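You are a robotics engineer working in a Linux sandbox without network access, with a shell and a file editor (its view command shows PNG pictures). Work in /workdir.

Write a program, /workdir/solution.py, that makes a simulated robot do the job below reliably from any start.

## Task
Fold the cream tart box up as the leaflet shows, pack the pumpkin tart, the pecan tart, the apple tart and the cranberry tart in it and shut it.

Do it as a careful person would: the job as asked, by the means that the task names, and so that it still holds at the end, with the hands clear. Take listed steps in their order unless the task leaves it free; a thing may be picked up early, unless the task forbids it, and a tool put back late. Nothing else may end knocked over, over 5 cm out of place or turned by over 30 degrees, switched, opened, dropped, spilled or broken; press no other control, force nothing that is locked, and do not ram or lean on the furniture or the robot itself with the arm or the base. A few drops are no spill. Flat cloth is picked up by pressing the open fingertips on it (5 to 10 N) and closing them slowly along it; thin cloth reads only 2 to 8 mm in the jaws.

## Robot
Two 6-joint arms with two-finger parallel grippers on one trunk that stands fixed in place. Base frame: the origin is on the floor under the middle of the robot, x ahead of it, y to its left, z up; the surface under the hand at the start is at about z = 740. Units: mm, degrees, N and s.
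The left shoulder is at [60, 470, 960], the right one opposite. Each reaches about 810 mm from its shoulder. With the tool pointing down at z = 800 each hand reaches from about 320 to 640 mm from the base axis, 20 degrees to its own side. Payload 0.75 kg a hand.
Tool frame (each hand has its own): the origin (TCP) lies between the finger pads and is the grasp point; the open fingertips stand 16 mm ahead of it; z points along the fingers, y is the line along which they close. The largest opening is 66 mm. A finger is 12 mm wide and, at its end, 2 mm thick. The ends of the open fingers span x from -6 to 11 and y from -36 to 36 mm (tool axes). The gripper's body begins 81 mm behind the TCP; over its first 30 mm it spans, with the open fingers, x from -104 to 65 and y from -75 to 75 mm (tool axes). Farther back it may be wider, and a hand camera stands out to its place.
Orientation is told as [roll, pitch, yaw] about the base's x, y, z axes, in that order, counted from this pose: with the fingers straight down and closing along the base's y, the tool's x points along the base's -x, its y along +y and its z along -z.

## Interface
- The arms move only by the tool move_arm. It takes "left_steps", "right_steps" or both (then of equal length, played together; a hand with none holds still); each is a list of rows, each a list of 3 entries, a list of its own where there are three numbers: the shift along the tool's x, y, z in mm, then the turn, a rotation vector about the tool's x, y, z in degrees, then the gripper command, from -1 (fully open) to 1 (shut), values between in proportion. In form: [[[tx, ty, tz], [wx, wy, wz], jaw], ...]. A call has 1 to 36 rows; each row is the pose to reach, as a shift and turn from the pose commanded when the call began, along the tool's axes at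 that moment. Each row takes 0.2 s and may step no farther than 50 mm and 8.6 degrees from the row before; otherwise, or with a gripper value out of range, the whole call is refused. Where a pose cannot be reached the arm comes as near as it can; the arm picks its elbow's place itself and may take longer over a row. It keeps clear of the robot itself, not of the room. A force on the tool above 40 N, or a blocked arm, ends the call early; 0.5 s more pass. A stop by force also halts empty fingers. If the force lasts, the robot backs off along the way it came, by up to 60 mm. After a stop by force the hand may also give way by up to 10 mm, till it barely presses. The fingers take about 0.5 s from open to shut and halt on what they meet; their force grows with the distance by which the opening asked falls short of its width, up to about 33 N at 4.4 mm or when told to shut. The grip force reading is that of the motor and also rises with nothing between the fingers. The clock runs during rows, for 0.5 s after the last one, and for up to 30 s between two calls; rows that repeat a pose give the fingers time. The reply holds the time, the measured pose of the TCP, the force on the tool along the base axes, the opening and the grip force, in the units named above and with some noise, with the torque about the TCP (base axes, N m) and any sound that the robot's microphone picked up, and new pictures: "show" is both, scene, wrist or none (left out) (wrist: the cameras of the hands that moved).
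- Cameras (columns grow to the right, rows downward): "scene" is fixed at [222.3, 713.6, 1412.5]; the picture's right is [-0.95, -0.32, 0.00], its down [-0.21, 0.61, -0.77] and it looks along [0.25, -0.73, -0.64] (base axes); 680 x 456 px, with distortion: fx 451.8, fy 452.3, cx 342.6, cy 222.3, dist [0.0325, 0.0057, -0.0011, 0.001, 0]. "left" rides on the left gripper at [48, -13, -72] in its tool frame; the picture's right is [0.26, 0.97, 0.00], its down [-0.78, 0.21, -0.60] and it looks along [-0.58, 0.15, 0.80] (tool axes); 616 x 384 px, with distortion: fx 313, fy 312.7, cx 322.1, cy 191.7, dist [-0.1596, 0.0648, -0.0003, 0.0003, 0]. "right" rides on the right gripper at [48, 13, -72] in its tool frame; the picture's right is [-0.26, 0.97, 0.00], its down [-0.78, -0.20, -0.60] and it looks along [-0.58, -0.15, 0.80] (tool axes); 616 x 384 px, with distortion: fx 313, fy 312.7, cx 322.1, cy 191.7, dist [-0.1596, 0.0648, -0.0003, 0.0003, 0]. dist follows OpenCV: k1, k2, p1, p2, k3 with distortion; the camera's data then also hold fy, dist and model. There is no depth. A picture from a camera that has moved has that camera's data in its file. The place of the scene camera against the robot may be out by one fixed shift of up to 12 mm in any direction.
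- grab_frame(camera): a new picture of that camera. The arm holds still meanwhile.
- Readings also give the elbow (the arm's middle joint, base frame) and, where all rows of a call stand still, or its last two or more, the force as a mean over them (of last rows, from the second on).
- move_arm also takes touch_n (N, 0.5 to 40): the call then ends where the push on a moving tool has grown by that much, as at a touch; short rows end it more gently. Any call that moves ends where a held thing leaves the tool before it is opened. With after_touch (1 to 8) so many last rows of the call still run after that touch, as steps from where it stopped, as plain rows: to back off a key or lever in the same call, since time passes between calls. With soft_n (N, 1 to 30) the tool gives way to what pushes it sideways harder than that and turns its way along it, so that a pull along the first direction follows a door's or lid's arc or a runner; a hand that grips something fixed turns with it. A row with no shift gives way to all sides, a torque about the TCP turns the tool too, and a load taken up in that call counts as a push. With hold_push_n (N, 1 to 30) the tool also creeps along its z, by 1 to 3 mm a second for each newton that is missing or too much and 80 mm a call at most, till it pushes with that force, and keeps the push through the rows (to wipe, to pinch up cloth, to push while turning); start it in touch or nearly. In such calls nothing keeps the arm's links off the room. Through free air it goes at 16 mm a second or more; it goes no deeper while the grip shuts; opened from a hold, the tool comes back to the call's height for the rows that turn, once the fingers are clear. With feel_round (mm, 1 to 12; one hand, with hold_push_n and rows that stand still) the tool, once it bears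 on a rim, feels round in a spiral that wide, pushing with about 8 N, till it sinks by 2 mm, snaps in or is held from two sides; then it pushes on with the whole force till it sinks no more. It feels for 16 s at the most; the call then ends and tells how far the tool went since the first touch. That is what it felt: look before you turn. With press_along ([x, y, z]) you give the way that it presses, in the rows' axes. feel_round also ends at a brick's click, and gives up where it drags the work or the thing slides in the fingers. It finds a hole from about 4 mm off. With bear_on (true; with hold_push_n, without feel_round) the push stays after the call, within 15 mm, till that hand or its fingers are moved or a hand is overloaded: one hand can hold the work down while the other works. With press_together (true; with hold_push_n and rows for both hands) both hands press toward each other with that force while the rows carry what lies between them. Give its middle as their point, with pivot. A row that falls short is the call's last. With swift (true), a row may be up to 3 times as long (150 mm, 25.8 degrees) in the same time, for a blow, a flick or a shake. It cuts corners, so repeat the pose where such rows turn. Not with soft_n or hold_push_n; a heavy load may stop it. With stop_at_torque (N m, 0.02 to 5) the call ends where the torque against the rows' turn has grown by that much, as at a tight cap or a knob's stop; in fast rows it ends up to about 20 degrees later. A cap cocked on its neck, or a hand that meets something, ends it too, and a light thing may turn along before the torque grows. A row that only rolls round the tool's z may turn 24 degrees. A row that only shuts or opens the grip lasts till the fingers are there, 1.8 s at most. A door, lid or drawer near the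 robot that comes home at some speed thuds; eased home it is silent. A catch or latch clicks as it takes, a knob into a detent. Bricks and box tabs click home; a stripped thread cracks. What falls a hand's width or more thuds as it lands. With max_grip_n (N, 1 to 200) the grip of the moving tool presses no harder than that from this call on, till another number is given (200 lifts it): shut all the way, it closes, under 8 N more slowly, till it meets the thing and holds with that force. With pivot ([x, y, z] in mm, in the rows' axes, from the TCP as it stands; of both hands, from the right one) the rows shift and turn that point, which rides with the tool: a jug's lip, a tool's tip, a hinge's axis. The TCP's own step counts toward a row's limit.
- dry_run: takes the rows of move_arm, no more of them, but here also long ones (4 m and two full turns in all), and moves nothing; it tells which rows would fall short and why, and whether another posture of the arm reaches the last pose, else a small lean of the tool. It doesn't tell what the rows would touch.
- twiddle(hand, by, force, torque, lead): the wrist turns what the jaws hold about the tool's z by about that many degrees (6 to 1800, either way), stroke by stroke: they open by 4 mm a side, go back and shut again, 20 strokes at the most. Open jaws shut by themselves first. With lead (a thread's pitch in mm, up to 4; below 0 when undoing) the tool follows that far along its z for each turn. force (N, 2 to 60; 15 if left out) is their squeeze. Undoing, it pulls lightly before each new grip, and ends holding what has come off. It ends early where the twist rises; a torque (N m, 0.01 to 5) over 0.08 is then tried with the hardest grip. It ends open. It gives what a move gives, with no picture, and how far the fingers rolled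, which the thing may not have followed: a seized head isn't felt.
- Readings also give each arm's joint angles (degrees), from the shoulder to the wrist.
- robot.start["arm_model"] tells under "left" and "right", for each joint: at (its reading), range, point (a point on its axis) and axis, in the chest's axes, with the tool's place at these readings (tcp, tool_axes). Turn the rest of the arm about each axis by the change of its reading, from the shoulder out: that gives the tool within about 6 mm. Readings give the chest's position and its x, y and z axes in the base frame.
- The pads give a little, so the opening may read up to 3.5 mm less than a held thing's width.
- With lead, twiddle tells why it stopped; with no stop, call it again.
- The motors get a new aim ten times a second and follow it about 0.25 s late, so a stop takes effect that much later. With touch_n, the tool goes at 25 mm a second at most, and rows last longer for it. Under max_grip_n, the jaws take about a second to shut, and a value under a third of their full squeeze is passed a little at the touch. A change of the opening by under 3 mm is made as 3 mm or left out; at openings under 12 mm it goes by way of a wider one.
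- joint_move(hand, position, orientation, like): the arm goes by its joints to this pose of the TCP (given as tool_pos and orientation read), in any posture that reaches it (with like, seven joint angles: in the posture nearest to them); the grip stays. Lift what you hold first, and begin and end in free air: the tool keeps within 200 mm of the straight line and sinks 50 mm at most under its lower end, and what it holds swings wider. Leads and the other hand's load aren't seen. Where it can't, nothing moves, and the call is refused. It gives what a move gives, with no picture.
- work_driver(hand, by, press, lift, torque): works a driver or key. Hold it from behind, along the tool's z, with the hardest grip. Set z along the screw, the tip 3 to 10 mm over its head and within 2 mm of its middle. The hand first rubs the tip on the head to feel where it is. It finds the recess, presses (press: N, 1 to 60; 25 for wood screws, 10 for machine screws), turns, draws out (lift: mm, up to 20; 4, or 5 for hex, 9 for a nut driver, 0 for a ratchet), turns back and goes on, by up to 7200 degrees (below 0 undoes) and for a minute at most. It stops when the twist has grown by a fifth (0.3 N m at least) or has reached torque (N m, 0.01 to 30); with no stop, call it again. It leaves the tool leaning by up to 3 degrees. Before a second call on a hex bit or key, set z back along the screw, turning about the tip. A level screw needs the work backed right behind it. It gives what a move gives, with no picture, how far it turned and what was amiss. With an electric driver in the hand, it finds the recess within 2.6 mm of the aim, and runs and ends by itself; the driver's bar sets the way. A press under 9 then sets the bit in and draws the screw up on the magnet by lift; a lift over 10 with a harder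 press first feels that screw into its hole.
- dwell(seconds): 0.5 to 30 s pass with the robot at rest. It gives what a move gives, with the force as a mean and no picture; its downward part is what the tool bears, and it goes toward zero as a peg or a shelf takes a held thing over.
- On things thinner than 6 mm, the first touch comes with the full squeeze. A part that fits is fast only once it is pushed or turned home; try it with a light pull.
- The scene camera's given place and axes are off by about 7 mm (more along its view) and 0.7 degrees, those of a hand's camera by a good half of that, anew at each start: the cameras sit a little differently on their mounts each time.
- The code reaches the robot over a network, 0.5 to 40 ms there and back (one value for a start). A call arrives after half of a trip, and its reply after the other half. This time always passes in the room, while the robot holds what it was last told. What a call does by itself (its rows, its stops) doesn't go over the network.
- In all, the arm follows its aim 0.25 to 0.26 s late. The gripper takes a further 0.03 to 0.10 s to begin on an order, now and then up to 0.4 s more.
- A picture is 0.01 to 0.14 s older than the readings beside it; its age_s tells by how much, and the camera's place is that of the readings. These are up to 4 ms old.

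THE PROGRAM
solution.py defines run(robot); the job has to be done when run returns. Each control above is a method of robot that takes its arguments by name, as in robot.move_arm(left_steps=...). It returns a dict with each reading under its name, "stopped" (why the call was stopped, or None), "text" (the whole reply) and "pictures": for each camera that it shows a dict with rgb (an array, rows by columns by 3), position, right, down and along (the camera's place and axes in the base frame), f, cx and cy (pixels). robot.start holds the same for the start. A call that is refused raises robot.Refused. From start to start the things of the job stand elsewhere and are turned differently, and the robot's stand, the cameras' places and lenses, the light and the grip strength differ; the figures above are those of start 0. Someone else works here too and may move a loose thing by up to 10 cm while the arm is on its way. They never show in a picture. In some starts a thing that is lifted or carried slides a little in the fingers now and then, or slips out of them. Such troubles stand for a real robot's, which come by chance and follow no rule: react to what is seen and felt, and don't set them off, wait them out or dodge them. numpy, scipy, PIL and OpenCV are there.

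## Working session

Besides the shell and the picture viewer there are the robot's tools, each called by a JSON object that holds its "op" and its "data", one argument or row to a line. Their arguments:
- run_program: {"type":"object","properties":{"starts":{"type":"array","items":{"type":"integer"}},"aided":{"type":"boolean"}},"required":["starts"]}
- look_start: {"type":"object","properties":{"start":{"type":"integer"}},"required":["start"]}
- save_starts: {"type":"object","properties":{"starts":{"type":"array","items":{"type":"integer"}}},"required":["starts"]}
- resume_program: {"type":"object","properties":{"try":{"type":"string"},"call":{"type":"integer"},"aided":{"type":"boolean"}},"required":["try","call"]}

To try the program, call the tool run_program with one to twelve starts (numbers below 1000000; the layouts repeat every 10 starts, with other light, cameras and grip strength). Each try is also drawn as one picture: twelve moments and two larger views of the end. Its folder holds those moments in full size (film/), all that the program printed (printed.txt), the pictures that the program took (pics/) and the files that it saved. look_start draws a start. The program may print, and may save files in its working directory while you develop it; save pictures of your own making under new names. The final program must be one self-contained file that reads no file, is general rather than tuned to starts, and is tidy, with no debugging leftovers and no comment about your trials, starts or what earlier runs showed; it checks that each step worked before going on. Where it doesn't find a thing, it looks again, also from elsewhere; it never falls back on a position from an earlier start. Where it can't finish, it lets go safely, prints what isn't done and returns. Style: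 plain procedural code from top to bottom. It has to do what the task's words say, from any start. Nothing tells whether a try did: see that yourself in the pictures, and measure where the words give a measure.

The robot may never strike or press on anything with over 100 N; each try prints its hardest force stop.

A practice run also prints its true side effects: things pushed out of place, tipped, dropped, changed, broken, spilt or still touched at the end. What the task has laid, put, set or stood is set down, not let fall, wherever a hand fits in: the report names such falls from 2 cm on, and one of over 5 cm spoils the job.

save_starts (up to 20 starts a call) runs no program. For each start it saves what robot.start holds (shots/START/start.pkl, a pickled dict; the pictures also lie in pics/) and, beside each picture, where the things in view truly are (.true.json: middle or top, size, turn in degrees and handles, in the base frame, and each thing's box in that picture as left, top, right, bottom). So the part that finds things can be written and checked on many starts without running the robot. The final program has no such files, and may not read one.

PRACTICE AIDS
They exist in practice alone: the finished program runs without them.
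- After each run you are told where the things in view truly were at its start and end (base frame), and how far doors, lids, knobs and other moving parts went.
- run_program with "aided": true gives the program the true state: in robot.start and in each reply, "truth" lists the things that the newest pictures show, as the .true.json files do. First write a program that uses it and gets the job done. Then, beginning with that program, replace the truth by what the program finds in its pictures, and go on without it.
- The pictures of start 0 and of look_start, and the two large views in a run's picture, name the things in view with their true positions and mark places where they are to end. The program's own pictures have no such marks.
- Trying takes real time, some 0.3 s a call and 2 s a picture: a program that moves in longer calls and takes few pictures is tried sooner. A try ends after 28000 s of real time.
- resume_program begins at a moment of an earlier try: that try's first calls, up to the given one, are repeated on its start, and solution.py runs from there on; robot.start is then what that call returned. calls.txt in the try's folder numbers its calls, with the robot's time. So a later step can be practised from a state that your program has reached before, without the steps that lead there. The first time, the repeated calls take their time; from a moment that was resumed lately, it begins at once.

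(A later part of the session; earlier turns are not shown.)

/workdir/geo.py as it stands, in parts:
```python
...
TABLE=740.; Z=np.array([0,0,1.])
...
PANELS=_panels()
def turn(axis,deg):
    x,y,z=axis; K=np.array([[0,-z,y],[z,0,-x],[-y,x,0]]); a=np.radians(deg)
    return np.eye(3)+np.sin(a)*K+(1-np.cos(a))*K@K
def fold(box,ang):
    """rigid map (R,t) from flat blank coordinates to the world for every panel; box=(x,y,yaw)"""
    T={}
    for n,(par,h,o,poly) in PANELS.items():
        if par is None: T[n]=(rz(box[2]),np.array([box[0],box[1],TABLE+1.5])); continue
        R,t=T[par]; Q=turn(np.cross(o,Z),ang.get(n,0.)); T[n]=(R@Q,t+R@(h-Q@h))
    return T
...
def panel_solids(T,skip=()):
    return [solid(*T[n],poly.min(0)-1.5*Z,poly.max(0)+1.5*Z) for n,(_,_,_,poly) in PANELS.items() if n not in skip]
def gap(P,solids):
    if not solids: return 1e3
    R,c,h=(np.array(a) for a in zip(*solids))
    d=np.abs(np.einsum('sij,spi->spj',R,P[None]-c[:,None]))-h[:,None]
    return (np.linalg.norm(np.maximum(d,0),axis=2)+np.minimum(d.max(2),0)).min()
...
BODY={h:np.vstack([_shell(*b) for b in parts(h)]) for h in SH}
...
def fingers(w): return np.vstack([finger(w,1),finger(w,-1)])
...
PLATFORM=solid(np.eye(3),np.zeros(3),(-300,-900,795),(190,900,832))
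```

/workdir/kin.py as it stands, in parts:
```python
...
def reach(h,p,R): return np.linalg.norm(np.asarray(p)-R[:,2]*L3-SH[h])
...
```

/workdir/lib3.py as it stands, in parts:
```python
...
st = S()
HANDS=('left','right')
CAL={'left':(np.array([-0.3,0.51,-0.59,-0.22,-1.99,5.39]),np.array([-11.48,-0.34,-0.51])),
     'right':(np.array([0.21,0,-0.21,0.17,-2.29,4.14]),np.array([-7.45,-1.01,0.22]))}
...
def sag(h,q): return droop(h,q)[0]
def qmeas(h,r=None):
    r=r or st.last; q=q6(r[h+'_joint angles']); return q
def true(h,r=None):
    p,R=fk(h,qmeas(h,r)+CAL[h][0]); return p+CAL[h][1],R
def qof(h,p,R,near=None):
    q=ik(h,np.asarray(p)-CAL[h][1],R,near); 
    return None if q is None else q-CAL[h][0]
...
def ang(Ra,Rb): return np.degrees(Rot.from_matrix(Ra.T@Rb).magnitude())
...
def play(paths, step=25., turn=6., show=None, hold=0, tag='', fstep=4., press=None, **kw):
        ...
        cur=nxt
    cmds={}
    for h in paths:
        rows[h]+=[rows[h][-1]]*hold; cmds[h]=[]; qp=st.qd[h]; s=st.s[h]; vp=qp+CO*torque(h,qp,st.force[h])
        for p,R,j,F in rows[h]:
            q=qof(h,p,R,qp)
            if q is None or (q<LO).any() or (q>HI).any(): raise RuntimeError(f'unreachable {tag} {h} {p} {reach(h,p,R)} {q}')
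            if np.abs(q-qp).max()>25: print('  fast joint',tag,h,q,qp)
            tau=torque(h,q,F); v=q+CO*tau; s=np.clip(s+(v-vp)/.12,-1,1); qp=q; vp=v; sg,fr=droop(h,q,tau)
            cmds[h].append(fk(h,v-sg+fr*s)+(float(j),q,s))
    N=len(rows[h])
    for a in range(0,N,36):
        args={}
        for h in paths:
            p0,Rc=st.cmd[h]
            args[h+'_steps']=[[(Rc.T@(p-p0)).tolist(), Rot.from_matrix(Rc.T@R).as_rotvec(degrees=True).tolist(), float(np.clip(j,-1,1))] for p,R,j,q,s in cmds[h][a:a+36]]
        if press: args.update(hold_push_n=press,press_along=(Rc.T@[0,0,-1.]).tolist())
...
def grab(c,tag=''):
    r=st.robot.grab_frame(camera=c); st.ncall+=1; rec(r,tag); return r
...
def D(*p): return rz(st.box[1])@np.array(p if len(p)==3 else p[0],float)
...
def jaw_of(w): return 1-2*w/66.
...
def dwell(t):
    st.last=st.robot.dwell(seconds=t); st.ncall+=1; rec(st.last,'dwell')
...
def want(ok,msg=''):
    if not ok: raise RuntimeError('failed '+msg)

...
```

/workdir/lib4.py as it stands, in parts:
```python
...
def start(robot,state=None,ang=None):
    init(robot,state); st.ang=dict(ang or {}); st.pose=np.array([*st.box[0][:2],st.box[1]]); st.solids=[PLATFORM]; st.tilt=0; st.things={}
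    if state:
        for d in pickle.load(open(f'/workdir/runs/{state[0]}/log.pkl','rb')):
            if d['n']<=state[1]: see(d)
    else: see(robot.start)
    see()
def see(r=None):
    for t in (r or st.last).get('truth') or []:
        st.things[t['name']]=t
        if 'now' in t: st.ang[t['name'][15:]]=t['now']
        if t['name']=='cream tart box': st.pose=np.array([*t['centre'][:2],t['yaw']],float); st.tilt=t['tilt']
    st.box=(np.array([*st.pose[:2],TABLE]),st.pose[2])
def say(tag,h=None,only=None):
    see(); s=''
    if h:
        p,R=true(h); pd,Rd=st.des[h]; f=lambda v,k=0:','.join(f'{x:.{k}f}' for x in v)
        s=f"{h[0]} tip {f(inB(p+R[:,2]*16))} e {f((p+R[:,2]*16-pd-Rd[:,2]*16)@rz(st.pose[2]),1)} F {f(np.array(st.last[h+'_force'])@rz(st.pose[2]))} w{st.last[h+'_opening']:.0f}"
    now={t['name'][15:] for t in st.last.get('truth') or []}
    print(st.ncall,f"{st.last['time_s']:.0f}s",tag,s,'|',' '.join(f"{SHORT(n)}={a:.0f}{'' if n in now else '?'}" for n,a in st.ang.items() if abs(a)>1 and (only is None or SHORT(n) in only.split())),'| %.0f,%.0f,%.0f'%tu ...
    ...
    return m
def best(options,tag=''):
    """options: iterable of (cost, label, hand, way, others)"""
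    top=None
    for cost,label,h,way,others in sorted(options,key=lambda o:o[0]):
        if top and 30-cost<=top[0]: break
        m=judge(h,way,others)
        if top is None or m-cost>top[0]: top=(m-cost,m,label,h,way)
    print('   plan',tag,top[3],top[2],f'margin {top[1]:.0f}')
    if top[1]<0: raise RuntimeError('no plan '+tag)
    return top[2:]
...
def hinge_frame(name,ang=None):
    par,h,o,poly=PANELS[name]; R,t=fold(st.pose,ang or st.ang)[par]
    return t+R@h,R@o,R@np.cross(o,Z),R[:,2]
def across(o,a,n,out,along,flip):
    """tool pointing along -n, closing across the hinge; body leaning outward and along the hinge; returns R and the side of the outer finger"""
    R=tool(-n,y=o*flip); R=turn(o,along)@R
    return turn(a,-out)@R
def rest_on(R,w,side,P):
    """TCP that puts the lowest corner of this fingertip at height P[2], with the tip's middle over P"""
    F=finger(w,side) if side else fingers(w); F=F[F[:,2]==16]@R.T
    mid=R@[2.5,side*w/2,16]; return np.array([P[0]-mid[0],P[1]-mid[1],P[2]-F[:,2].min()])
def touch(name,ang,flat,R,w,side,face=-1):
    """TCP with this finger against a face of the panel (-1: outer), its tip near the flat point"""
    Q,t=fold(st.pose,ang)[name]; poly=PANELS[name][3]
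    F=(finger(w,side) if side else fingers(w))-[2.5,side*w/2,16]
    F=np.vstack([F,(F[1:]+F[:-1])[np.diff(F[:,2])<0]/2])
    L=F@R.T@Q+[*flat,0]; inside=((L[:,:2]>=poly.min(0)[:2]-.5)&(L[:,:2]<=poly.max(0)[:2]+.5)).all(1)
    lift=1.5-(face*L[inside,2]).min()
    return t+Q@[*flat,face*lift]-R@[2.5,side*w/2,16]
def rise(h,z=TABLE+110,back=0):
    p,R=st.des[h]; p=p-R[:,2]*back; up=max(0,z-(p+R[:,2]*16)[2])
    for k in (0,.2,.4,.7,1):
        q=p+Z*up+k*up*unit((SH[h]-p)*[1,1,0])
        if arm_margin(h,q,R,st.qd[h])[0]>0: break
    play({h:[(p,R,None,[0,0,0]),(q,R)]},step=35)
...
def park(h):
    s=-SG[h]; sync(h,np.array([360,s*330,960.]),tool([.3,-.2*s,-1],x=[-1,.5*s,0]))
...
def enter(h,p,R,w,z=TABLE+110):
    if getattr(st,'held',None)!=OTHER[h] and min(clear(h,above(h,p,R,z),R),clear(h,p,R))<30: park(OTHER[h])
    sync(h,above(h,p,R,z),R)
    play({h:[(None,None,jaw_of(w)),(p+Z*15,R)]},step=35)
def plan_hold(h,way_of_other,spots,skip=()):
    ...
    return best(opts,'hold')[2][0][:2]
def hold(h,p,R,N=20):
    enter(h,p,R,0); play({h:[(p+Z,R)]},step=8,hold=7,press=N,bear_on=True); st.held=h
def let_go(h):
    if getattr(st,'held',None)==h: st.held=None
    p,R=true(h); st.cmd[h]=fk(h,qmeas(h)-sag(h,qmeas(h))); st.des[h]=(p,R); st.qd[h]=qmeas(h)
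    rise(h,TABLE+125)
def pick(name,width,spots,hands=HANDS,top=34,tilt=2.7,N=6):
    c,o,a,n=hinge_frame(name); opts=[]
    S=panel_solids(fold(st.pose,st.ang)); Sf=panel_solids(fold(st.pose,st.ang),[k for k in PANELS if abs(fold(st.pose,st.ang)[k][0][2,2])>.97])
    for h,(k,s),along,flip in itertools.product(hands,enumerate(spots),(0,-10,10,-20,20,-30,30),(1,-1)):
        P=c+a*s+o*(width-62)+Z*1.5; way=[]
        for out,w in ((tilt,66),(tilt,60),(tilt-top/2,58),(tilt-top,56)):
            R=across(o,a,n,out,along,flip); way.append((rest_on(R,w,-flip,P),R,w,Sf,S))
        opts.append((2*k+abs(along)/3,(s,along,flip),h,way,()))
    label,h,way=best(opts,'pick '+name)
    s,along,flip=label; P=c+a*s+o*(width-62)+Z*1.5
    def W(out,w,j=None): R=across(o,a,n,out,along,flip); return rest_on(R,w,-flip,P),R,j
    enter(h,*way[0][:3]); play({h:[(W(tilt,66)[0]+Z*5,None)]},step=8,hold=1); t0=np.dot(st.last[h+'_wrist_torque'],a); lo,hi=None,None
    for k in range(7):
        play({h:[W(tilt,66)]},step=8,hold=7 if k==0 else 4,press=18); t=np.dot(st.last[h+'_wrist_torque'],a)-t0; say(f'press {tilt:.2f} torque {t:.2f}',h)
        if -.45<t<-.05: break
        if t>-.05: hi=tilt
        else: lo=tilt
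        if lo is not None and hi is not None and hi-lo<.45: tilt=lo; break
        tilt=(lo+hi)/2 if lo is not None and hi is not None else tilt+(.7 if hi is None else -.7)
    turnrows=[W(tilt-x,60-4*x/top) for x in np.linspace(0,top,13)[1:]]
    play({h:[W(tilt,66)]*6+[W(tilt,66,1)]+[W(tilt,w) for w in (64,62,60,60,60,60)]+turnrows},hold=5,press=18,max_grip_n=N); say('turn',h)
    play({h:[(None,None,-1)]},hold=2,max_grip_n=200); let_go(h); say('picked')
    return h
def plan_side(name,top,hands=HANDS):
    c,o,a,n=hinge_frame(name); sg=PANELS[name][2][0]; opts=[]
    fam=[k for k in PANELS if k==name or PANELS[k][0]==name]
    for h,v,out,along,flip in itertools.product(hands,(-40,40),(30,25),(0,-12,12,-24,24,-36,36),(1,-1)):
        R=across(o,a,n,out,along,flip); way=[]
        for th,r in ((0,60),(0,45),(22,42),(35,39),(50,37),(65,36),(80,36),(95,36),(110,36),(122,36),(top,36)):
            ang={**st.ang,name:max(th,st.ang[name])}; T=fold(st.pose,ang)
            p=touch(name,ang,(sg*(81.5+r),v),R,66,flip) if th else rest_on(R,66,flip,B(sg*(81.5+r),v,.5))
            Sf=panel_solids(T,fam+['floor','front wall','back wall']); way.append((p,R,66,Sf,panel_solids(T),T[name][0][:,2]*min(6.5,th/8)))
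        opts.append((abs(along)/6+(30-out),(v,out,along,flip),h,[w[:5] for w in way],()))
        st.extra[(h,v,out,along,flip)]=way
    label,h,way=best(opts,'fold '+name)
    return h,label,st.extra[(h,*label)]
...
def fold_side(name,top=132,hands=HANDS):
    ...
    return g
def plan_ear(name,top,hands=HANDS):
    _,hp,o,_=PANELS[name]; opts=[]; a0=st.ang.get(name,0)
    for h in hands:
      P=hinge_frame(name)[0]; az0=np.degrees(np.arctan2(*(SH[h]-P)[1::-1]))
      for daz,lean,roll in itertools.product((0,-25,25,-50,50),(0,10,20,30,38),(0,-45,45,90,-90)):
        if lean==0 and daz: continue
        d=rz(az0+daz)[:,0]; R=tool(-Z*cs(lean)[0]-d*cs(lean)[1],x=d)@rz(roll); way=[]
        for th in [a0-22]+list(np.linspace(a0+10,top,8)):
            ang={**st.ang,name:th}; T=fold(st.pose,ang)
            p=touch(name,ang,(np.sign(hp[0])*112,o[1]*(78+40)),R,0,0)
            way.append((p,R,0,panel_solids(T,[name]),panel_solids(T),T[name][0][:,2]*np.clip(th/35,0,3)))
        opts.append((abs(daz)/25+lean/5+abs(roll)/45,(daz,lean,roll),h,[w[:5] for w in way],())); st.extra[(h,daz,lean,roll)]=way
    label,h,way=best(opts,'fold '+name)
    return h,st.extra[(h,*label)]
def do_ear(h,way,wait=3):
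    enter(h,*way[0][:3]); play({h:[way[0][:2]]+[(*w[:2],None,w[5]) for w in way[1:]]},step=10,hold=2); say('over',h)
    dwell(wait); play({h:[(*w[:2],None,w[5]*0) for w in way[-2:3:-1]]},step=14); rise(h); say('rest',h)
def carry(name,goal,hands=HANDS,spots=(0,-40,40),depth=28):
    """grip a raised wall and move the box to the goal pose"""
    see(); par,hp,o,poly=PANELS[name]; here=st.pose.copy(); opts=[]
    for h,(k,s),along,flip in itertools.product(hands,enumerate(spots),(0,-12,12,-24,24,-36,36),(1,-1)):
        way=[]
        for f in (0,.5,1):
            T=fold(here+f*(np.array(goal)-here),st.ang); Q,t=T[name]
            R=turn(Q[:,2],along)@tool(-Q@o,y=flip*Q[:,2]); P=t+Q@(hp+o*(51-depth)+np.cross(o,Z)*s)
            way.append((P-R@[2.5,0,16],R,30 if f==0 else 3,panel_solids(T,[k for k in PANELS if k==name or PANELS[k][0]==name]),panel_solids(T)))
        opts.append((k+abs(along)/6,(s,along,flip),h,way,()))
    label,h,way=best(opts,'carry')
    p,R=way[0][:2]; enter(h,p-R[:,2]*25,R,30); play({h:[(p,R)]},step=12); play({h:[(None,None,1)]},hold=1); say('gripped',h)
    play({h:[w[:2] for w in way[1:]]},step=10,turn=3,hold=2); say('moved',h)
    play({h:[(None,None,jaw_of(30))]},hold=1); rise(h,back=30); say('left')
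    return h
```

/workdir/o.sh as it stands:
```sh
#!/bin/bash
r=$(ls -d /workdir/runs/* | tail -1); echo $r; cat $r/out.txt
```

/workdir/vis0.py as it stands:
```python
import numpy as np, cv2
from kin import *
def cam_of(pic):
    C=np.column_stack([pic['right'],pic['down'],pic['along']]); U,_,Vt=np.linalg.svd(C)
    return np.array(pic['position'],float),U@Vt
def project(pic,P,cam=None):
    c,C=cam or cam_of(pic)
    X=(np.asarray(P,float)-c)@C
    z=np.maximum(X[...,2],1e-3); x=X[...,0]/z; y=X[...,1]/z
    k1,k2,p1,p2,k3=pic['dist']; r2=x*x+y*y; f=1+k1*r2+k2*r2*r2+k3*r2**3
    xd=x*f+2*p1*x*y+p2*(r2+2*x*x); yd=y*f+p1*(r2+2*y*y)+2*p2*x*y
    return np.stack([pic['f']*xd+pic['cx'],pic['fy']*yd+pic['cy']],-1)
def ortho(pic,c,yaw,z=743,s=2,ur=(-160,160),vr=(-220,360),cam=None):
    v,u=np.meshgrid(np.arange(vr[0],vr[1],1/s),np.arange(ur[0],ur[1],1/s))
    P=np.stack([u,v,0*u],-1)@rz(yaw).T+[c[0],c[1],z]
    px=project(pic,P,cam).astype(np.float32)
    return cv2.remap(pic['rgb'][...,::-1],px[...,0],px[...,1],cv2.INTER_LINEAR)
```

```bash
cd /workdir; python - <<'E'
s=open('lib3.py').read()
s=s.replace("s=np.clip(s+(v-vp)/.12,-1,1); qp=q","s=np.clip(s+(v-vp)/.12,-1,1); s=np.where((np.abs(tau)>1.5)&(F[2]<-10),np.sign(tau),s); qp=q")
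open('lib3.py','w').write(s)
s=open('lib4.py').read()
old=s[s.index("    s,along,flip=label; P=c+a*s"):s.index("def plan_side")]
new='''    s,along,flip=label
    def I(out,w,j=None,F=None,z=0): R=across(o,a,n,out,along,flip); return rest_on(R,w,-flip,c+a*s+o*(width-gap0+(66-w)/2)+Z*(1.5+z)),R,j,F
    tq=lambda:np.dot(st.last[h+'_wrist_torque'],a)
    def T(t): say(t+' tq %.2f tilt %.1f ff %.0f'%(tq(),np.degrees(np.arcsin(-flip*true(h)[1][2,1])),st.last[h+'_finger_force']),h)
    out=3.2; enter(h,*I(out,66)[:2],66,TABLE+60); play({h:[I(out,66,z=3)]},step=8); play({h:[I(out,66,None,-26*Z)]},hold=1); T('pressed')
    while tq()>-.25 and out>0: out-=.3+max(tq(),0)*.8; play({h:[I(out,66)]})
    T(f'sweep {out:.1f}')
    play({h:[I(out,66,1)]},max_grip_n=N); T('grip'); w=st.last[h+'_opening']
    for b in (12,top): play({h:[I(-b,w)]},turn=2.5); T('turn')
    dwell(2)
    play({h:[I(-top+8,w)]},turn=4); play({h:[(None,None,jaw_of(min(66,w+8)),[0,0,0])]},max_grip_n=200,fstep=13); let_go(h); say('picked')
    return h
'''
s=s.replace(old,new).replace("top=34,tilt=2.7,N=6)","top=32,tilt=2.7,N=8,gap0=63)")
open('lib4.py','w').write(s)
E
cat > solution.py <<'E'
import sys; sys.path.insert(0,'/workdir')
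from lib4 import *
@guard
def run(robot):
    start(robot,('033_start0',60)); say('start')
    pick('right side',50.7,(-45,0),['left'])
    want(st.ang['right side']>5)
    g=fold_side('right side'); grab('scene')
    for e in ('right back ear','left back ear'):
        see(); h,way=plan_ear(e,155,['left']); do_ear(h,way)
    grab('scene')
E
```

```text
(no output)
```

{"op": "resume_program", "data": {
  "try": "033_start0",
  "call": 60,
  "aided": true
}}

```text
start 0: the program ran to its end; ended at 360 s after 12 calls; force stops 0; side effects: none; picture: runs/038_start0/film.png
truly, at the start (base frame, mm): cream tart box middle [425.0, 19.0, 741.0], turned 13.0 degrees; pumpkin tart middle [360.0, -273.0, 762.0], turned -77.0 degrees; cream tart box inside top [424.0, 21.0, 743.0], turned 13.0 degrees; pecan tart middle [379.0, -356.0, 762.0], turned -37.0 degrees; apple tart middle [454.0, -252.0, 762.0], turned 3.0 degrees; cranberry tart middle [472.0, -335.0, 762.0], turned 43.0 degrees; cream tart box left side middle [321.0, -5.0, 741.0], turned to 0.0 degrees (shut 90.0, open 0.0); cream tart box left front ear middle [345.0, -110.0, 741.0], turned to -0.0 degrees (shut 90.0, open 0.0); cream tart box left back ear middle [296.0, 99.0, 741.0], turned to 0.0 degrees (shut 90.0, open 0.0); cream tart box front wall middle [449.0, -85.0, 741.0], turned to -0.0 degrees (shut 90.0, open 0.0); cream tart box back wall middle [400.0, 124.0, 741.0], turned to -0.0 degrees (shut 90.0, open 0.0); cream tart box wall top middle [456.0, -113.0, 741.0], turned to -0.0 degrees (shut 90.0, open 0.0); cream tart box inner wall middle [463.0, -141.0, 741.0], turned to -0.0 degrees (shut 90.0, open 0.0); cream tart box left lid wing middle [282.0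, 204.0, 741.0], turned to 0.0 degrees (shut 90.0, open 0.0); serving board middle [416.0, -304.0, 746.0], turned -77.0 degrees; cream tart box right side middle [529.0, 44.0, 741.0], turned to -0.0 degrees (shut 90.0, open 0.0)
truly, at the end (base frame, mm): cream tart box middle [396.0, 100.0, 741.0], turned 15.0 degrees; pumpkin tart middle [360.0, -273.0, 762.0], turned -77.0 degrees; cream tart box inside top [396.0, 102.0, 743.0], turned 15.0 degrees; pecan tart middle [379.0, -356.0, 762.0], turned -37.0 degrees; apple tart middle [454.0, -252.0, 762.0], turned 3.0 degrees; cranberry tart middle [472.0, -335.0, 762.0], turned 43.0 degrees; cream tart box right side middle [499.0, 128.0, 744.0], turned to 5.0 degrees (shut 90.0, open 0.0); cream tart box right back ear middle [472.0, 231.0, 744.0], turned to 0.1 degrees (shut 90.0, open 0.0); cream tart box back wall middle [368.0, 204.0, 742.0], turned to 0.0 degrees (shut 90.0, open 0.0); cream tart box right front ear middle [527.0, 24.0, 744.0], turned to 0.3 degrees (shut 90.0, open 0.0); cream tart box left side middle [313.0, 78.0, 767.0], turned to 78.6 degrees (shut 90.0, open 0.0); serving board middle [416.0, -304.0, 746.0], turned -77.0 degrees; cream tart box left back ear middle [285.0, 181.0, 766.0], turned to 0.0 degrees (shut 90.0, open 0.0); cream tart box front wall middle [424.0, -3.0, 742.0], turned to 0.2 degrees (shut 90.0, open 0.0); cream tart box right lid wing middle [434.0, 331.0, 742.0], turned to 0.0 degrees (shut 90.0, open 0.0); cream tart box lid middle [342.0, 302.0, 742.0], turned to -0.0 degrees (shut 90.0, open 0.0)
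truly, parts that move: cream tart box left side turns from 90 (shut) to 0 (open) degrees: 0 at the start, 0 to 78.7 on the way, 78.6 at the end; cream tart box left front ear turns from 90 (shut) to 0 (open) degrees: -0 at the start, -0 to -0 on the way, -0 at the end; cream tart box left back ear turns from 90 (shut) to 0 (open) degrees: 0 at the start, 0 to 0 on the way, 0 at the end; cream tart box front wall turns from 90 (shut) to 0 (open) degrees: -0 at the start, -0 to 0.3 on the way, 0.2 at the end; cream tart box back wall turns from 90 (shut) to 0 (open) degrees: -0 at the start, -0.3 to -0 on the way, 0 at the end; cream tart box wall top turns from 90 (shut) to 0 (open) degrees: -0 at the start, -0 to -0 on the way, -0 at the end; cream tart box inner wall turns from 90 (shut) to 0 (open) degrees: -0 at the start, -0 to -0 on the way, 0 at the end; cream tart box left lid wing turns from 90 (shut) to 0 (open) degrees: 0 at the start, 0 to 0 on the way, 0 at the end
```

```bash
cd /workdir; ./o.sh
```

```text
/workdir/runs/038_start0
60 338s start  | LS=79 | 386,96,14 
   plan pick right side left (-45, 0, 1) margin 30
64 344s pressed tq 0.68 tilt 3.2 ff 0 l tip 103,44,1 e 0.8,1.1,-0.5 F -4,3,16 w66 | LS=79 | 386,96,14 
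65 344s sweep 2.4 tq -0.43 tilt 2.5 ff 0 l tip 103,44,0 e 0.6,1.1,-1.6 F 3,-3,19 w66 | LS=79 | 386,96,14 
66 350s grip tq -0.74 tilt 2.5 ff 9 l tip 100,44,-0 e -1.5,1.3,-2.0 F 2,-2,21 w61 | LS=79 | 387,96,14 
67 352s turn tq -0.78 tilt -11.6 ff 6 l tip 100,43,9 e -0.9,0.7,-1.1 F 1,-4,19 w61 | LS=79 RS=17 | 387,96,14 
68 354s turn tq -0.17 tilt -31.0 ff 0 l tip 85,41,12 e -10.2,0.2,-8.4 F -2,-1,13 w35 | LS=79 RS=5 | 389,97,15 
72 360s picked  | LS=79 RS=5 | 396,100,15 
Traceback (most recent call last):
  File "/workdir/lib3.py", line 126, in run
    try: f(robot)
         ~^^^^^^^
  File "solution.py", line 7, in run
    want(st.ang['right side']>5)
    ~~~~^^^^^^^^^^^^^^^^^^^^^^^^
  File "/workdir/lib3.py", line 138, in want
    if not ok: raise RuntimeError('failed '+msg)
               ^^^^^^^^^^^^^^^^^^^^^^^^^^^^^^^^^
RuntimeError: failed 
```

```bash
cd /workdir; python - <<'E'
s=open('lib4.py').read()
s=s.replace('''    for b in (12,top): play({h:[I(-b,w)]},turn=2.5); T('turn')
    dwell(2)
''','''    play({h:[I(-13,w)]},turn=3,hold=2); T('turn')
    play({h:[I(-8,w),I(-3,66,-1),I(out,66)]},turn=3); T('back')
    play({h:[I(out,66,1)]},max_grip_n=N); T('grip'); w=st.last[h+'_opening']
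    play({h:[I(-top,w)]},turn=4,hold=4); T('turn')
''').replace("N=8,gap0","N=10,gap0")
open('lib4.py','w').write(s)
E
```

```text
(no output)
```

{"op": "resume_program", "data": {
  "try": "033_start0",
  "call": 60,
  "aided": true
}}

```text
start 0: the program ran to its end; ended at 431 s after 38 calls; force stops 0; side effects: tart box is still touched; picture: runs/039_start0/film.png
truly, at the start (base frame, mm): cream tart box middle [425.0, 19.0, 741.0], turned 13.0 degrees; pumpkin tart middle [360.0, -273.0, 762.0], turned -77.0 degrees; cream tart box inside top [424.0, 21.0, 743.0], turned 13.0 degrees; pecan tart middle [379.0, -356.0, 762.0], turned -37.0 degrees; apple tart middle [454.0, -252.0, 762.0], turned 3.0 degrees; cranberry tart middle [472.0, -335.0, 762.0], turned 43.0 degrees; cream tart box left side middle [321.0, -5.0, 741.0], turned to 0.0 degrees (shut 90.0, open 0.0); cream tart box left front ear middle [345.0, -110.0, 741.0], turned to -0.0 degrees (shut 90.0, open 0.0); cream tart box left back ear middle [296.0, 99.0, 741.0], turned to 0.0 degrees (shut 90.0, open 0.0); cream tart box front wall middle [449.0, -85.0, 741.0], turned to -0.0 degrees (shut 90.0, open 0.0); cream tart box back wall middle [400.0, 124.0, 741.0], turned to -0.0 degrees (shut 90.0, open 0.0); cream tart box wall top middle [456.0, -113.0, 741.0], turned to -0.0 degrees (shut 90.0, open 0.0); cream tart box inner wall middle [463.0, -141.0, 741.0], turned to -0.0 degrees (shut 90.0, open 0.0); cream tart box left lid wing middle [282.0, 204.0, 741.0], turned to 0.0 degrees (shut 90.0, open 0.0); serving board middle [416.0, -304.0, 746.0], turned -77.0 degrees; cream tart box right side middle [529.0, 44.0, 741.0], turned to -0.0 degrees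 (shut 90.0, open 0.0)
truly, at the end (base frame, mm): cream tart box middle [422.0, 90.0, 741.0], turned 21.0 degrees; pumpkin tart middle [360.0, -273.0, 762.0], turned -77.0 degrees; cream tart box inside top [421.0, 91.0, 743.0], turned 21.0 degrees; pecan tart middle [379.0, -356.0, 762.0], turned -37.0 degrees; apple tart middle [454.0, -252.0, 762.0], turned 3.0 degrees; cranberry tart middle [472.0, -335.0, 762.0], turned 43.0 degrees; cream tart box front wall middle [461.0, -10.0, 742.0], turned to 0.2 degrees (shut 90.0, open 0.0); cream tart box right side middle [506.0, 122.0, 766.0], turned to 69.8 degrees (shut 90.0, open 0.0); cream tart box wall top middle [471.0, -37.0, 742.0], turned to -0.0 degrees (shut 90.0, open 0.0); cream tart box right front ear middle [545.0, 22.0, 765.0], turned to 0.3 degrees (shut 90.0, open 0.0); cream tart box left back ear middle [310.0, 160.0, 768.0], turned to 14.8 degrees (shut 90.0, open 0.0); cream tart box left side middle [342.0, 58.0, 767.0], turned to 79.3 degrees (shut 90.0, open 0.0); cream tart box left front ear middle [380.0, -42.0, 767.0], turned to -0.0 degrees (shut 90.0, open 0.0); cream tart box inner wall middle [482.0, -64.0, 742.0], turned to -0.0 degrees (shut 90.0, open 0.0); cream tart box right back ear middle [453.0, 186.0, 775.0], turned to 88.1 degrees (shut 90.0, open 0.0); cream tart box left lid wing middle [255.0, 253.0, 742.0], turned to 0.1 degrees (shut 90.0, open 0.0)
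truly, parts that move: cream tart box left side turns from 90 (shut) to 0 (open) degrees: 0 at the start, 0 to 93.5 on the way, 79.3 at the end; cream tart box left front ear turns from 90 (shut) to 0 (open) degrees: -0 at the start, -0 to -0 on the way, -0 at the end; cream tart box left back ear turns from 90 (shut) to 0 (open) degrees: 0 at the start, 0 to 31.9 on the way, 14.8 at the end; cream tart box front wall turns from 90 (shut) to 0 (open) degrees: -0 at the start, -0 to 0.3 on the way, 0.2 at the end; cream tart box back wall turns from 90 (shut) to 0 (open) degrees: -0 at the start, -0.3 to -0 on the way, 0 at the end; cream tart box wall top turns from 90 (shut) to 0 (open) degrees: -0 at the start, -0 to -0 on the way, -0 at the end; cream tart box inner wall turns from 90 (shut) to 0 (open) degrees: -0 at the start, -0 to -0 on the way, -0 at the end; cream tart box left lid wing turns from 90 (shut) to 0 (open) degrees: 0 at the start, 0 to 0.1 on the way, 0.1 at the end
```

```bash
cd /workdir; ./o.sh
```

```text
/workdir/runs/039_start0
60 338s start  | LS=79 | 386,96,14 
   plan pick right side left (-45, 0, 1) margin 30
64 344s pressed tq 0.64 tilt 3.0 ff 0 l tip 103,44,1 e 1.2,1.7,-0.6 F -3,2,16 w66 | LS=79 | 386,96,14 
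65 344s sweep 2.4 tq -0.67 tilt 2.4 ff 0 l tip 103,44,0 e 1.2,1.4,-1.6 F 4,-4,19 w66 | LS=79 | 386,96,14 
66 350s grip tq -0.60 tilt 2.8 ff 9 l tip 101,44,-0 e -1.2,1.7,-2.0 F -1,2,20 w61 | LS=79 | 386,96,14 
67 352s turn tq -0.81 tilt -12.5 ff 8 l tip 100,44,9 e -1.0,1.2,-1.3 F 2,-2,20 w60 | LS=79 RS=18 | 386,96,14 
68 354s back tq 0.55 tilt 2.5 ff 0 l tip 103,44,0 e 0.4,2.2,-1.5 F -1,2,17 w66 | LS=79 RS=4 | 385,97,14 
69 359s grip tq -0.07 tilt 2.6 ff 9 l tip 101,43,1 e 0.1,2.6,-1.0 F -0,1,16 w61 | LS=79 RS=4 | 387,98,14 
70 363s turn tq -0.17 tilt -31.7 ff 5 l tip 103,41,16 e 1.9,3.3,-4.0 F 5,-3,13 w49 | LS=79 RS=39 | 383,98,15 
73 366s picked  | LS=78 RS=18 | 379,98,15 
   plan fold right side left (40, 30, -24, 1) margin 30
   plan hold right (np.float64(25.0), np.int64(-35), 25, 30, 90) margin 30
77 377s hold r tip 24,-36,3 e 9.2,10.1,-2.3 F -8,-7,20 w0 | LS=78 RS=18 | 388,111,15 
   plan fold right side left (40, 30, -24, 1) margin 30
80 382s under l tip 99,37,22 e 0.4,-0.4,1.3 F 6,-4,-2 w66 | LS=78 RS=18 | 388,111,15 
81 386s over l tip 31,36,49 e -0.4,-1.0,1.2 F 7,-3,1 w66 | LS=78 RS=128 | 388,112,15 
82 394s held l tip 31,35,49 e -1.1,-1.1,1.1 F 5,-1,-0 w66 | LS=78 RS=128 | 388,112,16 
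84 398s rest l tip 80,34,110 e -0.7,-1.4,0.4 F 1,0,-3 w66 | LS=78 RS=75 | 388,112,16 
   plan fold right back ear left (0, 0, 0) margin 30
88 407s over l tip 72,46,38 e 6.5,2.3,0.3 F -3,5,1 w0 | LS=78 RS=71 RBE=155 | 388,112,16 
91 414s rest l tip 59,104,111 e -0.0,0.3,0.5 F 1,-0,-1 w0 | LS=78 RS=70 RBE=88 | 388,112,16 
   plan fold left back ear left (0, 0, 45) margin 20
94 424s over l tip -80,91,37 e -5.2,1.6,-0.4 F -2,7,2 w0 | LS=94 RS=70 RBE=88 LBE=31 | 421,86,24 
97 431s rest l tip -70,142,108 e 0.9,0.5,-1.9 F -0,-0,-3 w0 | LS=79 RS=70 RBE=88 LBE=15 | 422,90,21 
```

```bash
cd /workdir; python - <<'E'
s=open('lib4.py').read()
s=s.replace("def hold(h,p,R,N=20):\n    enter(h,p,R,0); play({h:[(p+Z,R)]},step=8,hold=7,press=N,bear_on=True); st.held=h",
"def hold(h,p,R,N=25):\n    enter(h,p,R,0); play({h:[(p+2*Z,R),(p,R,None,-N*Z)]},step=8,hold=1,fstep=7); st.held=h")
s=s.replace('''    p,R=true(h); st.cmd[h]=fk(h,qmeas(h)-sag(h,qmeas(h))); st.des[h]=(p,R); st.qd[h]=qmeas(h)
    rise(h,TABLE+125)''','''    play({h:[(None,None,None,[0,0,0])]},fstep=13) if st.force[h].any() else 0
    rise(h,TABLE+120)''')
old=s[s.index("def plan_ear"):s.index("def carry")]
new='''def plan_ear(name,top,hands=HANDS):
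    side,hp,o,_=PANELS[name]; opts=[]; a0=st.ang.get(name,0); c,out,a,n=hinge_frame(side); away=D(o); sg=np.sign(hp[0])
    for h,lean,tilt,yaw,flip in itertools.product(hands,(28,20,36,42),(8,0,-8),(0,20),(1,-1)):
        R=turn(np.cross(Z,away),lean)@rz(yaw*sg*o[1])@across(out,a,n,tilt,0,flip); way=[]
        for th in [a0-18]+list(np.linspace(a0+5,top,9)):
            ang={**st.ang,name:th}
            if 0<th<110: ang[side]=max(ang[side],82)
            T=fold(st.pose,ang); p=touch(name,ang,(sg*103,o[1]*(78+46)),R,66,flip)
            way.append((p,R,66,panel_solids(T,[name,'floor','front wall','back wall']),panel_solids(T),T[name][0][:,2]*np.clip(th/35,0,2.5)))
        opts.append((abs(lean-28)/4+(8-tilt)/2+yaw/20,(lean,tilt,yaw,flip),h,[w[:5] for w in way],())); st.extra[(h,lean,tilt,yaw,flip)]=way
    label,h,way=best(opts,'fold '+name)
    return h,st.extra[(h,*label)]
def do_ear(h,way,wait=3):
    enter(h,*way[0][:3]); play({h:[way[0][:2]]+[(*w[:2],None,w[5]) for w in way[1:4]]},step=10); say('early',h)
    play({h:[(*w[:2],None,w[5]) for w in way[4:]]},step=10,hold=2); say('over',h)
    dwell(wait); play({h:[(*w[:2],None,w[5]*0) for w in way[-2:4:-1]]},step=14); rise(h); say('rest',h)
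'''
s=s.replace(old,new)
open('lib4.py','w').write(s)
E
cat > solution.py <<'E'
import sys; sys.path.insert(0,'/workdir')
from lib4 import *
@guard
def run(robot):
    start(robot,('039_start0',73)); say('start')
    g=fold_side('right side',135)
    for e in ('right back ear','left back ear'):
        see(); h,way=plan_ear(e,142,['left']); do_ear(h,way)
    let_go('right'); see(); ways=[plan_ear(e,142,['right'])[1] for e in ('right front ear','left front ear')]
    park('right'); hold('left',*plan_hold('left',ways[0]+ways[1],[(0,30),(0,45),(0,10)])); say('hold','left')
    for e in ('right front ear','left front ear'):
        see(); h,way=plan_ear(e,142,['right']); do_ear(h,way)
    grab('scene')
E
```

```text
(no output)
```

{"op": "resume_program", "data": {
  "try": "039_start0",
  "call": 73,
  "aided": true
}}

```text
start 0: the program ran to its end; ended at 413 s after 18 calls; force stops 0; side effects: tart box is still touched; picture: runs/040_start0/film.png
truly, at the start (base frame, mm): cream tart box middle [425.0, 19.0, 741.0], turned 13.0 degrees; pumpkin tart middle [360.0, -273.0, 762.0], turned -77.0 degrees; cream tart box inside top [424.0, 21.0, 743.0], turned 13.0 degrees; pecan tart middle [379.0, -356.0, 762.0], turned -37.0 degrees; apple tart middle [454.0, -252.0, 762.0], turned 3.0 degrees; cranberry tart middle [472.0, -335.0, 762.0], turned 43.0 degrees; cream tart box left side middle [321.0, -5.0, 741.0], turned to 0.0 degrees (shut 90.0, open 0.0); cream tart box left front ear middle [345.0, -110.0, 741.0], turned to -0.0 degrees (shut 90.0, open 0.0); cream tart box left back ear middle [296.0, 99.0, 741.0], turned to 0.0 degrees (shut 90.0, open 0.0); cream tart box front wall middle [449.0, -85.0, 741.0], turned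 to -0.0 degrees (shut 90.0, open 0.0); cream tart box back wall middle [400.0, 124.0, 741.0], turned to -0.0 degrees (shut 90.0, open 0.0); cream tart box wall top middle [456.0, -113.0, 741.0], turned to -0.0 degrees (shut 90.0, open 0.0); cream tart box inner wall middle [463.0, -141.0, 741.0], turned to -0.0 degrees (shut 90.0, open 0.0); cream tart box left lid wing middle [282.0, 204.0, 741.0], turned to 0.0 degrees (shut 90.0, open 0.0); serving board middle [416.0, -304.0, 746.0], turned -77.0 degrees; cream tart box right side middle [529.0, 44.0, 741.0], turned to -0.0 degrees (shut 90.0, open 0.0)
truly, at the end (base frame, mm): cream tart box middle [379.0, 97.0, 741.0], turned 15.0 degrees; pumpkin tart middle [360.0, -273.0, 762.0], turned -77.0 degrees; cream tart box inside top [378.0, 99.0, 743.0], turned 15.0 degrees; pecan tart middle [379.0, -356.0, 762.0], turned -37.0 degrees; apple tart middle [454.0, -252.0, 762.0], turned 3.0 degrees; cranberry tart middle [472.0, -335.0, 762.0], turned 43.0 degrees; cream tart box front wall middle [407.0, -6.0, 742.0], turned to 0.1 degrees (shut 90.0, open 0.0); cream tart box right side middle [467.0, 121.0, 765.0], turned to 67.6 degrees (shut 90.0, open 0.0); cream tart box right front ear middle [495.0, 17.0, 765.0], turned to 0.2 degrees (shut 90.0, open 0.0); cream tart box wall top middle [414.0, -34.0, 742.0], turned to -0.0 degrees (shut 90.0, open 0.0); cream tart box right back ear middle [420.0, 195.0, 776.0], turned to 80.0 degrees (shut 90.0, open 0.0); cream tart box left side middle [295.0, 75.0, 767.0], turned to 78.5 degrees (shut 90.0, open 0.0); cream tart box back wall middle [351.0, 201.0, 741.0], turned to 0.0 degrees (shut 90.0, open 0.0); cream tart box inner wall middle [421.0, -62.0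, 742.0], turned to -0.0 degrees (shut 90.0, open 0.0); cream tart box left front ear middle [323.0, -29.0, 767.0], turned to -0.0 degrees (shut 90.0, open 0.0); cream tart box left back ear middle [267.0, 178.0, 766.0], turned to 0.0 degrees (shut 90.0, open 0.0)
truly, parts that move: cream tart box left side turns from 90 (shut) to 0 (open) degrees: 0 at the start, 0 to 78.7 on the way, 78.5 at the end; cream tart box left front ear turns from 90 (shut) to 0 (open) degrees: -0 at the start, -0 to -0 on the way, -0 at the end; cream tart box left back ear turns from 90 (shut) to 0 (open) degrees: 0 at the start, 0 to 0 on the way, 0 at the end; cream tart box front wall turns from 90 (shut) to 0 (open) degrees: -0 at the start, -0 to 0.3 on the way, 0.1 at the end; cream tart box back wall turns from 90 (shut) to 0 (open) degrees: -0 at the start, -0.3 to -0 on the way, 0 at the end; cream tart box wall top turns from 90 (shut) to 0 (open) degrees: -0 at the start, -0 to -0 on the way, -0 at the end; cream tart box inner wall turns from 90 (shut) to 0 (open) degrees: -0 at the start, -0 to -0 on the way, -0 at the end; cream tart box left lid wing turns from 90 (shut) to 0 (open) degrees: 0 at the start, 0 to 0 on the way, 0 at the end
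```

```bash
cd /workdir; ./o.sh
```

```text
/workdir/runs/040_start0
73 366s start  | LS=78 RS=18 | 379,98,15 
   plan fold right side left (40, 30, -24, 1) margin 30
   plan hold right (np.float64(25.0), np.int64(-35), 25, 30, 90) margin 30
77 377s hold r tip 25,-36,3 e -2.2,0.3,-1.3 F 4,4,16 w0 | LS=78 RS=18 | 379,98,15 
   plan fold right side left (40, 30, -24, 1) margin 30
80 382s under l tip 98,38,21 e 0.0,0.3,0.4 F 6,-4,-2 w66 | LS=78 RS=18 | 379,98,15 
81 386s over l tip 32,36,48 e 1.1,-1.9,0.9 F 6,-2,2 w66 | LS=78 RS=129 | 379,98,15 
82 394s held l tip 32,37,49 e 0.9,-1.6,1.6 F 5,-2,0 w66 | LS=78 RS=129 | 379,97,15 
84 397s rest l tip 81,36,111 e 1.1,-2.2,1.3 F 1,-0,-2 w66 | LS=78 RS=76 | 379,97,15 
   plan fold right back ear left (28, 8, 0, 1) margin 30
87 403s early l tip 29,116,33 e 2.2,-0.5,1.1 F 5,-2,-2 w66 | LS=78 RS=80 RBE=38 | 379,97,15 
88 407s over l tip 24,48,36 e 3.4,1.1,0.3 F -3,3,1 w66 | LS=78 RS=68 RBE=140 | 379,97,15 
91 413s rest l tip 11,98,109 e 0.9,0.7,-0.6 F -0,0,-3 w66 | LS=78 RS=68 RBE=80 | 379,97,15 
   plan fold left back ear left (28, 8, 0, 1) margin -2
Traceback (most recent call last):
  File "/workdir/lib3.py", line 126, in run
    try: f(robot)
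         ~^^^^^^^
  File "solution.py", line 8, in run
    see(); h,way=plan_ear(e,142,['left']); do_ear(h,way)
                 ~~~~~~~~^^^^^^^^^^^^^^^^
  File "/workdir/lib4.py", line 167, in plan_ear
    label,h,way=best(opts,'fold '+name)
                ~~~~^^^^^^^^^^^^^^^^^^^
  File "/workdir/lib4.py", line 52, in best
    if top[1]<0: raise RuntimeError('no plan '+tag)
                 ^^^^^^^^^^^^^^^^^^^^^^^^^^^^^^^^^^
RuntimeError: no plan fold left back ear
```

```bash
cd /workdir; python - <<'E'
s=open('lib4.py').read()
s=s.replace('''    print('   plan',tag,top[3],top[2],f'margin {top[1]:.0f}')
''','''    print('   plan',tag,top[3],tuple(x if isinstance(x,str) else round(float(x)) for x in top[2]),f'margin {top[1]:.0f}',why(*top[3:],top_others) if top[1]<15 else '')
''').replace("top=(m-cost,m,label,h,way)","top=(m-cost,m,label,h,way); top_others=others")
s=s.replace("def best(",'''def why(h,way,others):
    out={}; q=None
    for i,(p,R,w,Sf,Sb) in enumerate(way):
        q=qof(h,p,R,q); Pb=BODY[h]@R.T+p; Pf=fingers(w)@R.T+p
        d=dict(reach=603-reach(h,p-CAL[h][1],R),table=Pb[:,2].min()-TABLE,body=gap(Pb,Sb),room=gap(np.vstack([Pb,Pf]),st.solids),finger=2*gap(Pf,Sf),other=gap(np.vstack([Pb,Pf]),list(others))-8)
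        if q is not None: l=np.minimum(q-LO,HI-q); d[f'q{l.argmin()+1}']=3*(l.min()-1); d['sing']=1.5*(abs(q[4])-12)
        for k,v in d.items():
            if v<15 and v<out.get(k,(99,))[0]: out[k]=(round(v),i)
    return out
def best(''')
open('lib4.py','w').write(s)
E
cat > off.py <<'E'
import sys; sys.path.insert(0,'/workdir')
from lib4 import *
def offline(pose,ang):
    st.pose=np.array(pose,float); st.box=(np.array([*pose[:2],TABLE]),pose[2]); st.ang={**{k:0. for k in PANELS},**ang}; st.solids=[PLATFORM]
E
python - <<'E'
from off import *
offline((379,97,15),{'left side':78,'right side':68,'right back ear':80})
for e,h in (('left back ear','left'),('left front ear','right'),('right front ear','right')):
    try: plan_ear(e,142,[h])
    except Exception as x: print(x)
E
```

```text
   plan fold left back ear left (28, 8, 0, 1) margin -2 {'room': (-11, 0), 'sing': (-2, 9), 'finger': (8, 7)}
no plan fold left back ear
   plan fold left front ear right (20, 8, 0, 1) margin 30 
   plan fold right front ear right (28, -8, 0, -1) margin 18 
```

```bash
cd /workdir; sed -i 's/(28,20,36,42),(8,0,-8),(0,20)/(28,20,12,4,36,42),(8,0,-8,-16),(0,20)/' lib4.py
cat > solution.py <<'E'
import sys; sys.path.insert(0,'/workdir')
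from lib4 import *
@guard
def run(robot):
    start(robot,('040_start0',91)); say('start'); st.held='right'
    for e in ('left back ear',):
        see(); h,way=plan_ear(e,142,['left']); do_ear(h,way)
    let_go('right'); see(); ways=[plan_ear(e,142,['right'])[1] for e in ('right front ear','left front ear')]
    park('right'); hold('left',*plan_hold('left',ways[0]+ways[1],[(0,30),(0,45),(0,10)])); say('hold','left')
    for e in ('right front ear','left front ear'):
        see(); h,way=plan_ear(e,142,['right']); do_ear(h,way)
    grab('scene')
    pick('inner wall',48.5,(-0,10,-10),['right'],gap0=62)
    grab('scene')
E
```

```text
(no output)
```

{"op": "resume_program", "data": {
  "try": "040_start0",
  "call": 91,
  "aided": true
}}

```text
start 0: the program ran to its end; ended at 513 s after 43 calls; force stops 0; side effects: tart box is still touched; picture: runs/041_start0/film.png
truly, at the start (base frame, mm): cream tart box middle [425.0, 19.0, 741.0], turned 13.0 degrees; pumpkin tart middle [360.0, -273.0, 762.0], turned -77.0 degrees; cream tart box inside top [424.0, 21.0, 743.0], turned 13.0 degrees; pecan tart middle [379.0, -356.0, 762.0], turned -37.0 degrees; apple tart middle [454.0, -252.0, 762.0], turned 3.0 degrees; cranberry tart middle [472.0, -335.0, 762.0], turned 43.0 degrees; cream tart box left side middle [321.0, -5.0, 741.0], turned to 0.0 degrees (shut 90.0, open 0.0); cream tart box left front ear middle [345.0, -110.0, 741.0], turned to -0.0 degrees (shut 90.0, open 0.0); cream tart box left back ear middle [296.0, 99.0, 741.0], turned to 0.0 degrees (shut 90.0, open 0.0); cream tart box front wall middle [449.0, -85.0, 741.0], turned to -0.0 degrees (shut 90.0, open 0.0); cream tart box back wall middle [400.0,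 124.0, 741.0], turned to -0.0 degrees (shut 90.0, open 0.0); cream tart box wall top middle [456.0, -113.0, 741.0], turned to -0.0 degrees (shut 90.0, open 0.0); cream tart box inner wall middle [463.0, -141.0, 741.0], turned to -0.0 degrees (shut 90.0, open 0.0); cream tart box left lid wing middle [282.0, 204.0, 741.0], turned to 0.0 degrees (shut 90.0, open 0.0); serving board middle [416.0, -304.0, 746.0], turned -77.0 degrees; cream tart box right side middle [529.0, 44.0, 741.0], turned to -0.0 degrees (shut 90.0, open 0.0)
truly, at the end (base frame, mm): cream tart box middle [379.0, 98.0, 741.0], turned 15.0 degrees; pumpkin tart middle [360.0, -273.0, 762.0], turned -77.0 degrees; pecan tart middle [379.0, -356.0, 762.0], turned -37.0 degrees; apple tart middle [454.0, -252.0, 762.0], turned 3.0 degrees; cranberry tart middle [472.0, -335.0, 762.0], turned 43.0 degrees; cream tart box back wall middle [351.0, 201.0, 741.0], turned to 0.0 degrees (shut 90.0, open 0.0); cream tart box right back ear middle [419.0, 195.0, 775.0], turned to 79.9 degrees (shut 90.0, open 0.0); cream tart box left back ear middle [297.0, 160.0, 775.0], turned to 83.3 degrees (shut 90.0, open 0.0); cream tart box right side middle [467.0, 122.0, 765.0], turned to 68.8 degrees (shut 90.0, open 0.0); cream tart box left side middle [292.0, 74.0, 766.0], turned to 70.8 degrees (shut 90.0, open 0.0); cream tart box inner wall middle [422.0, -61.0, 746.0], turned to 1.2 degrees (shut 90.0, open 0.0); cream tart box left front ear middle [340.0, 3.0, 775.0], turned to 84.4 degrees (shut 90.0, open 0.0); cream tart box wall top middle [415.0, -34.0, 742.0], turned to 6.6 degrees (shut 90.0, open 0.0); cream tart box right front ear middle [462.0, 35.0, 776.0], turned to 82.0 degrees (shut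 90.0, open 0.0); cream tart box front wall middle [407.0, -6.0, 741.0], turned to -0.0 degrees (shut 90.0, open 0.0); cream tart box lid middle [324.0, 300.0, 742.0], turned to -0.0 degrees (shut 90.0, open 0.0)
truly, parts that move: cream tart box left side turns from 90 (shut) to 0 (open) degrees: 0 at the start, 0 to 84.6 on the way, 70.8 at the end; cream tart box left front ear turns from 90 (shut) to 0 (open) degrees: -0 at the start, -0 to 147.6 on the way, 84.4 at the end; cream tart box left back ear turns from 90 (shut) to 0 (open) degrees: 0 at the start, 0 to 146.2 on the way, 83.3 at the end; cream tart box front wall turns from 90 (shut) to 0 (open) degrees: -0 at the start, -0.1 to 0.2 on the way, -0 at the end; cream tart box back wall turns from 90 (shut) to 0 (open) degrees: -0 at the start, -0 to -0 on the way, 0 at the end; cream tart box wall top turns from 90 (shut) to 0 (open) degrees: -0 at the start, -0 to 21.9 on the way, 6.6 at the end; cream tart box inner wall turns from 90 (shut) to 0 (open) degrees: -0 at the start, -0 to 15.5 on the way, 1.2 at the end; cream tart box left lid wing turns from 90 (shut) to 0 (open) degrees: 0 at the start, 0 to 0 on the way, 0 at the end
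```

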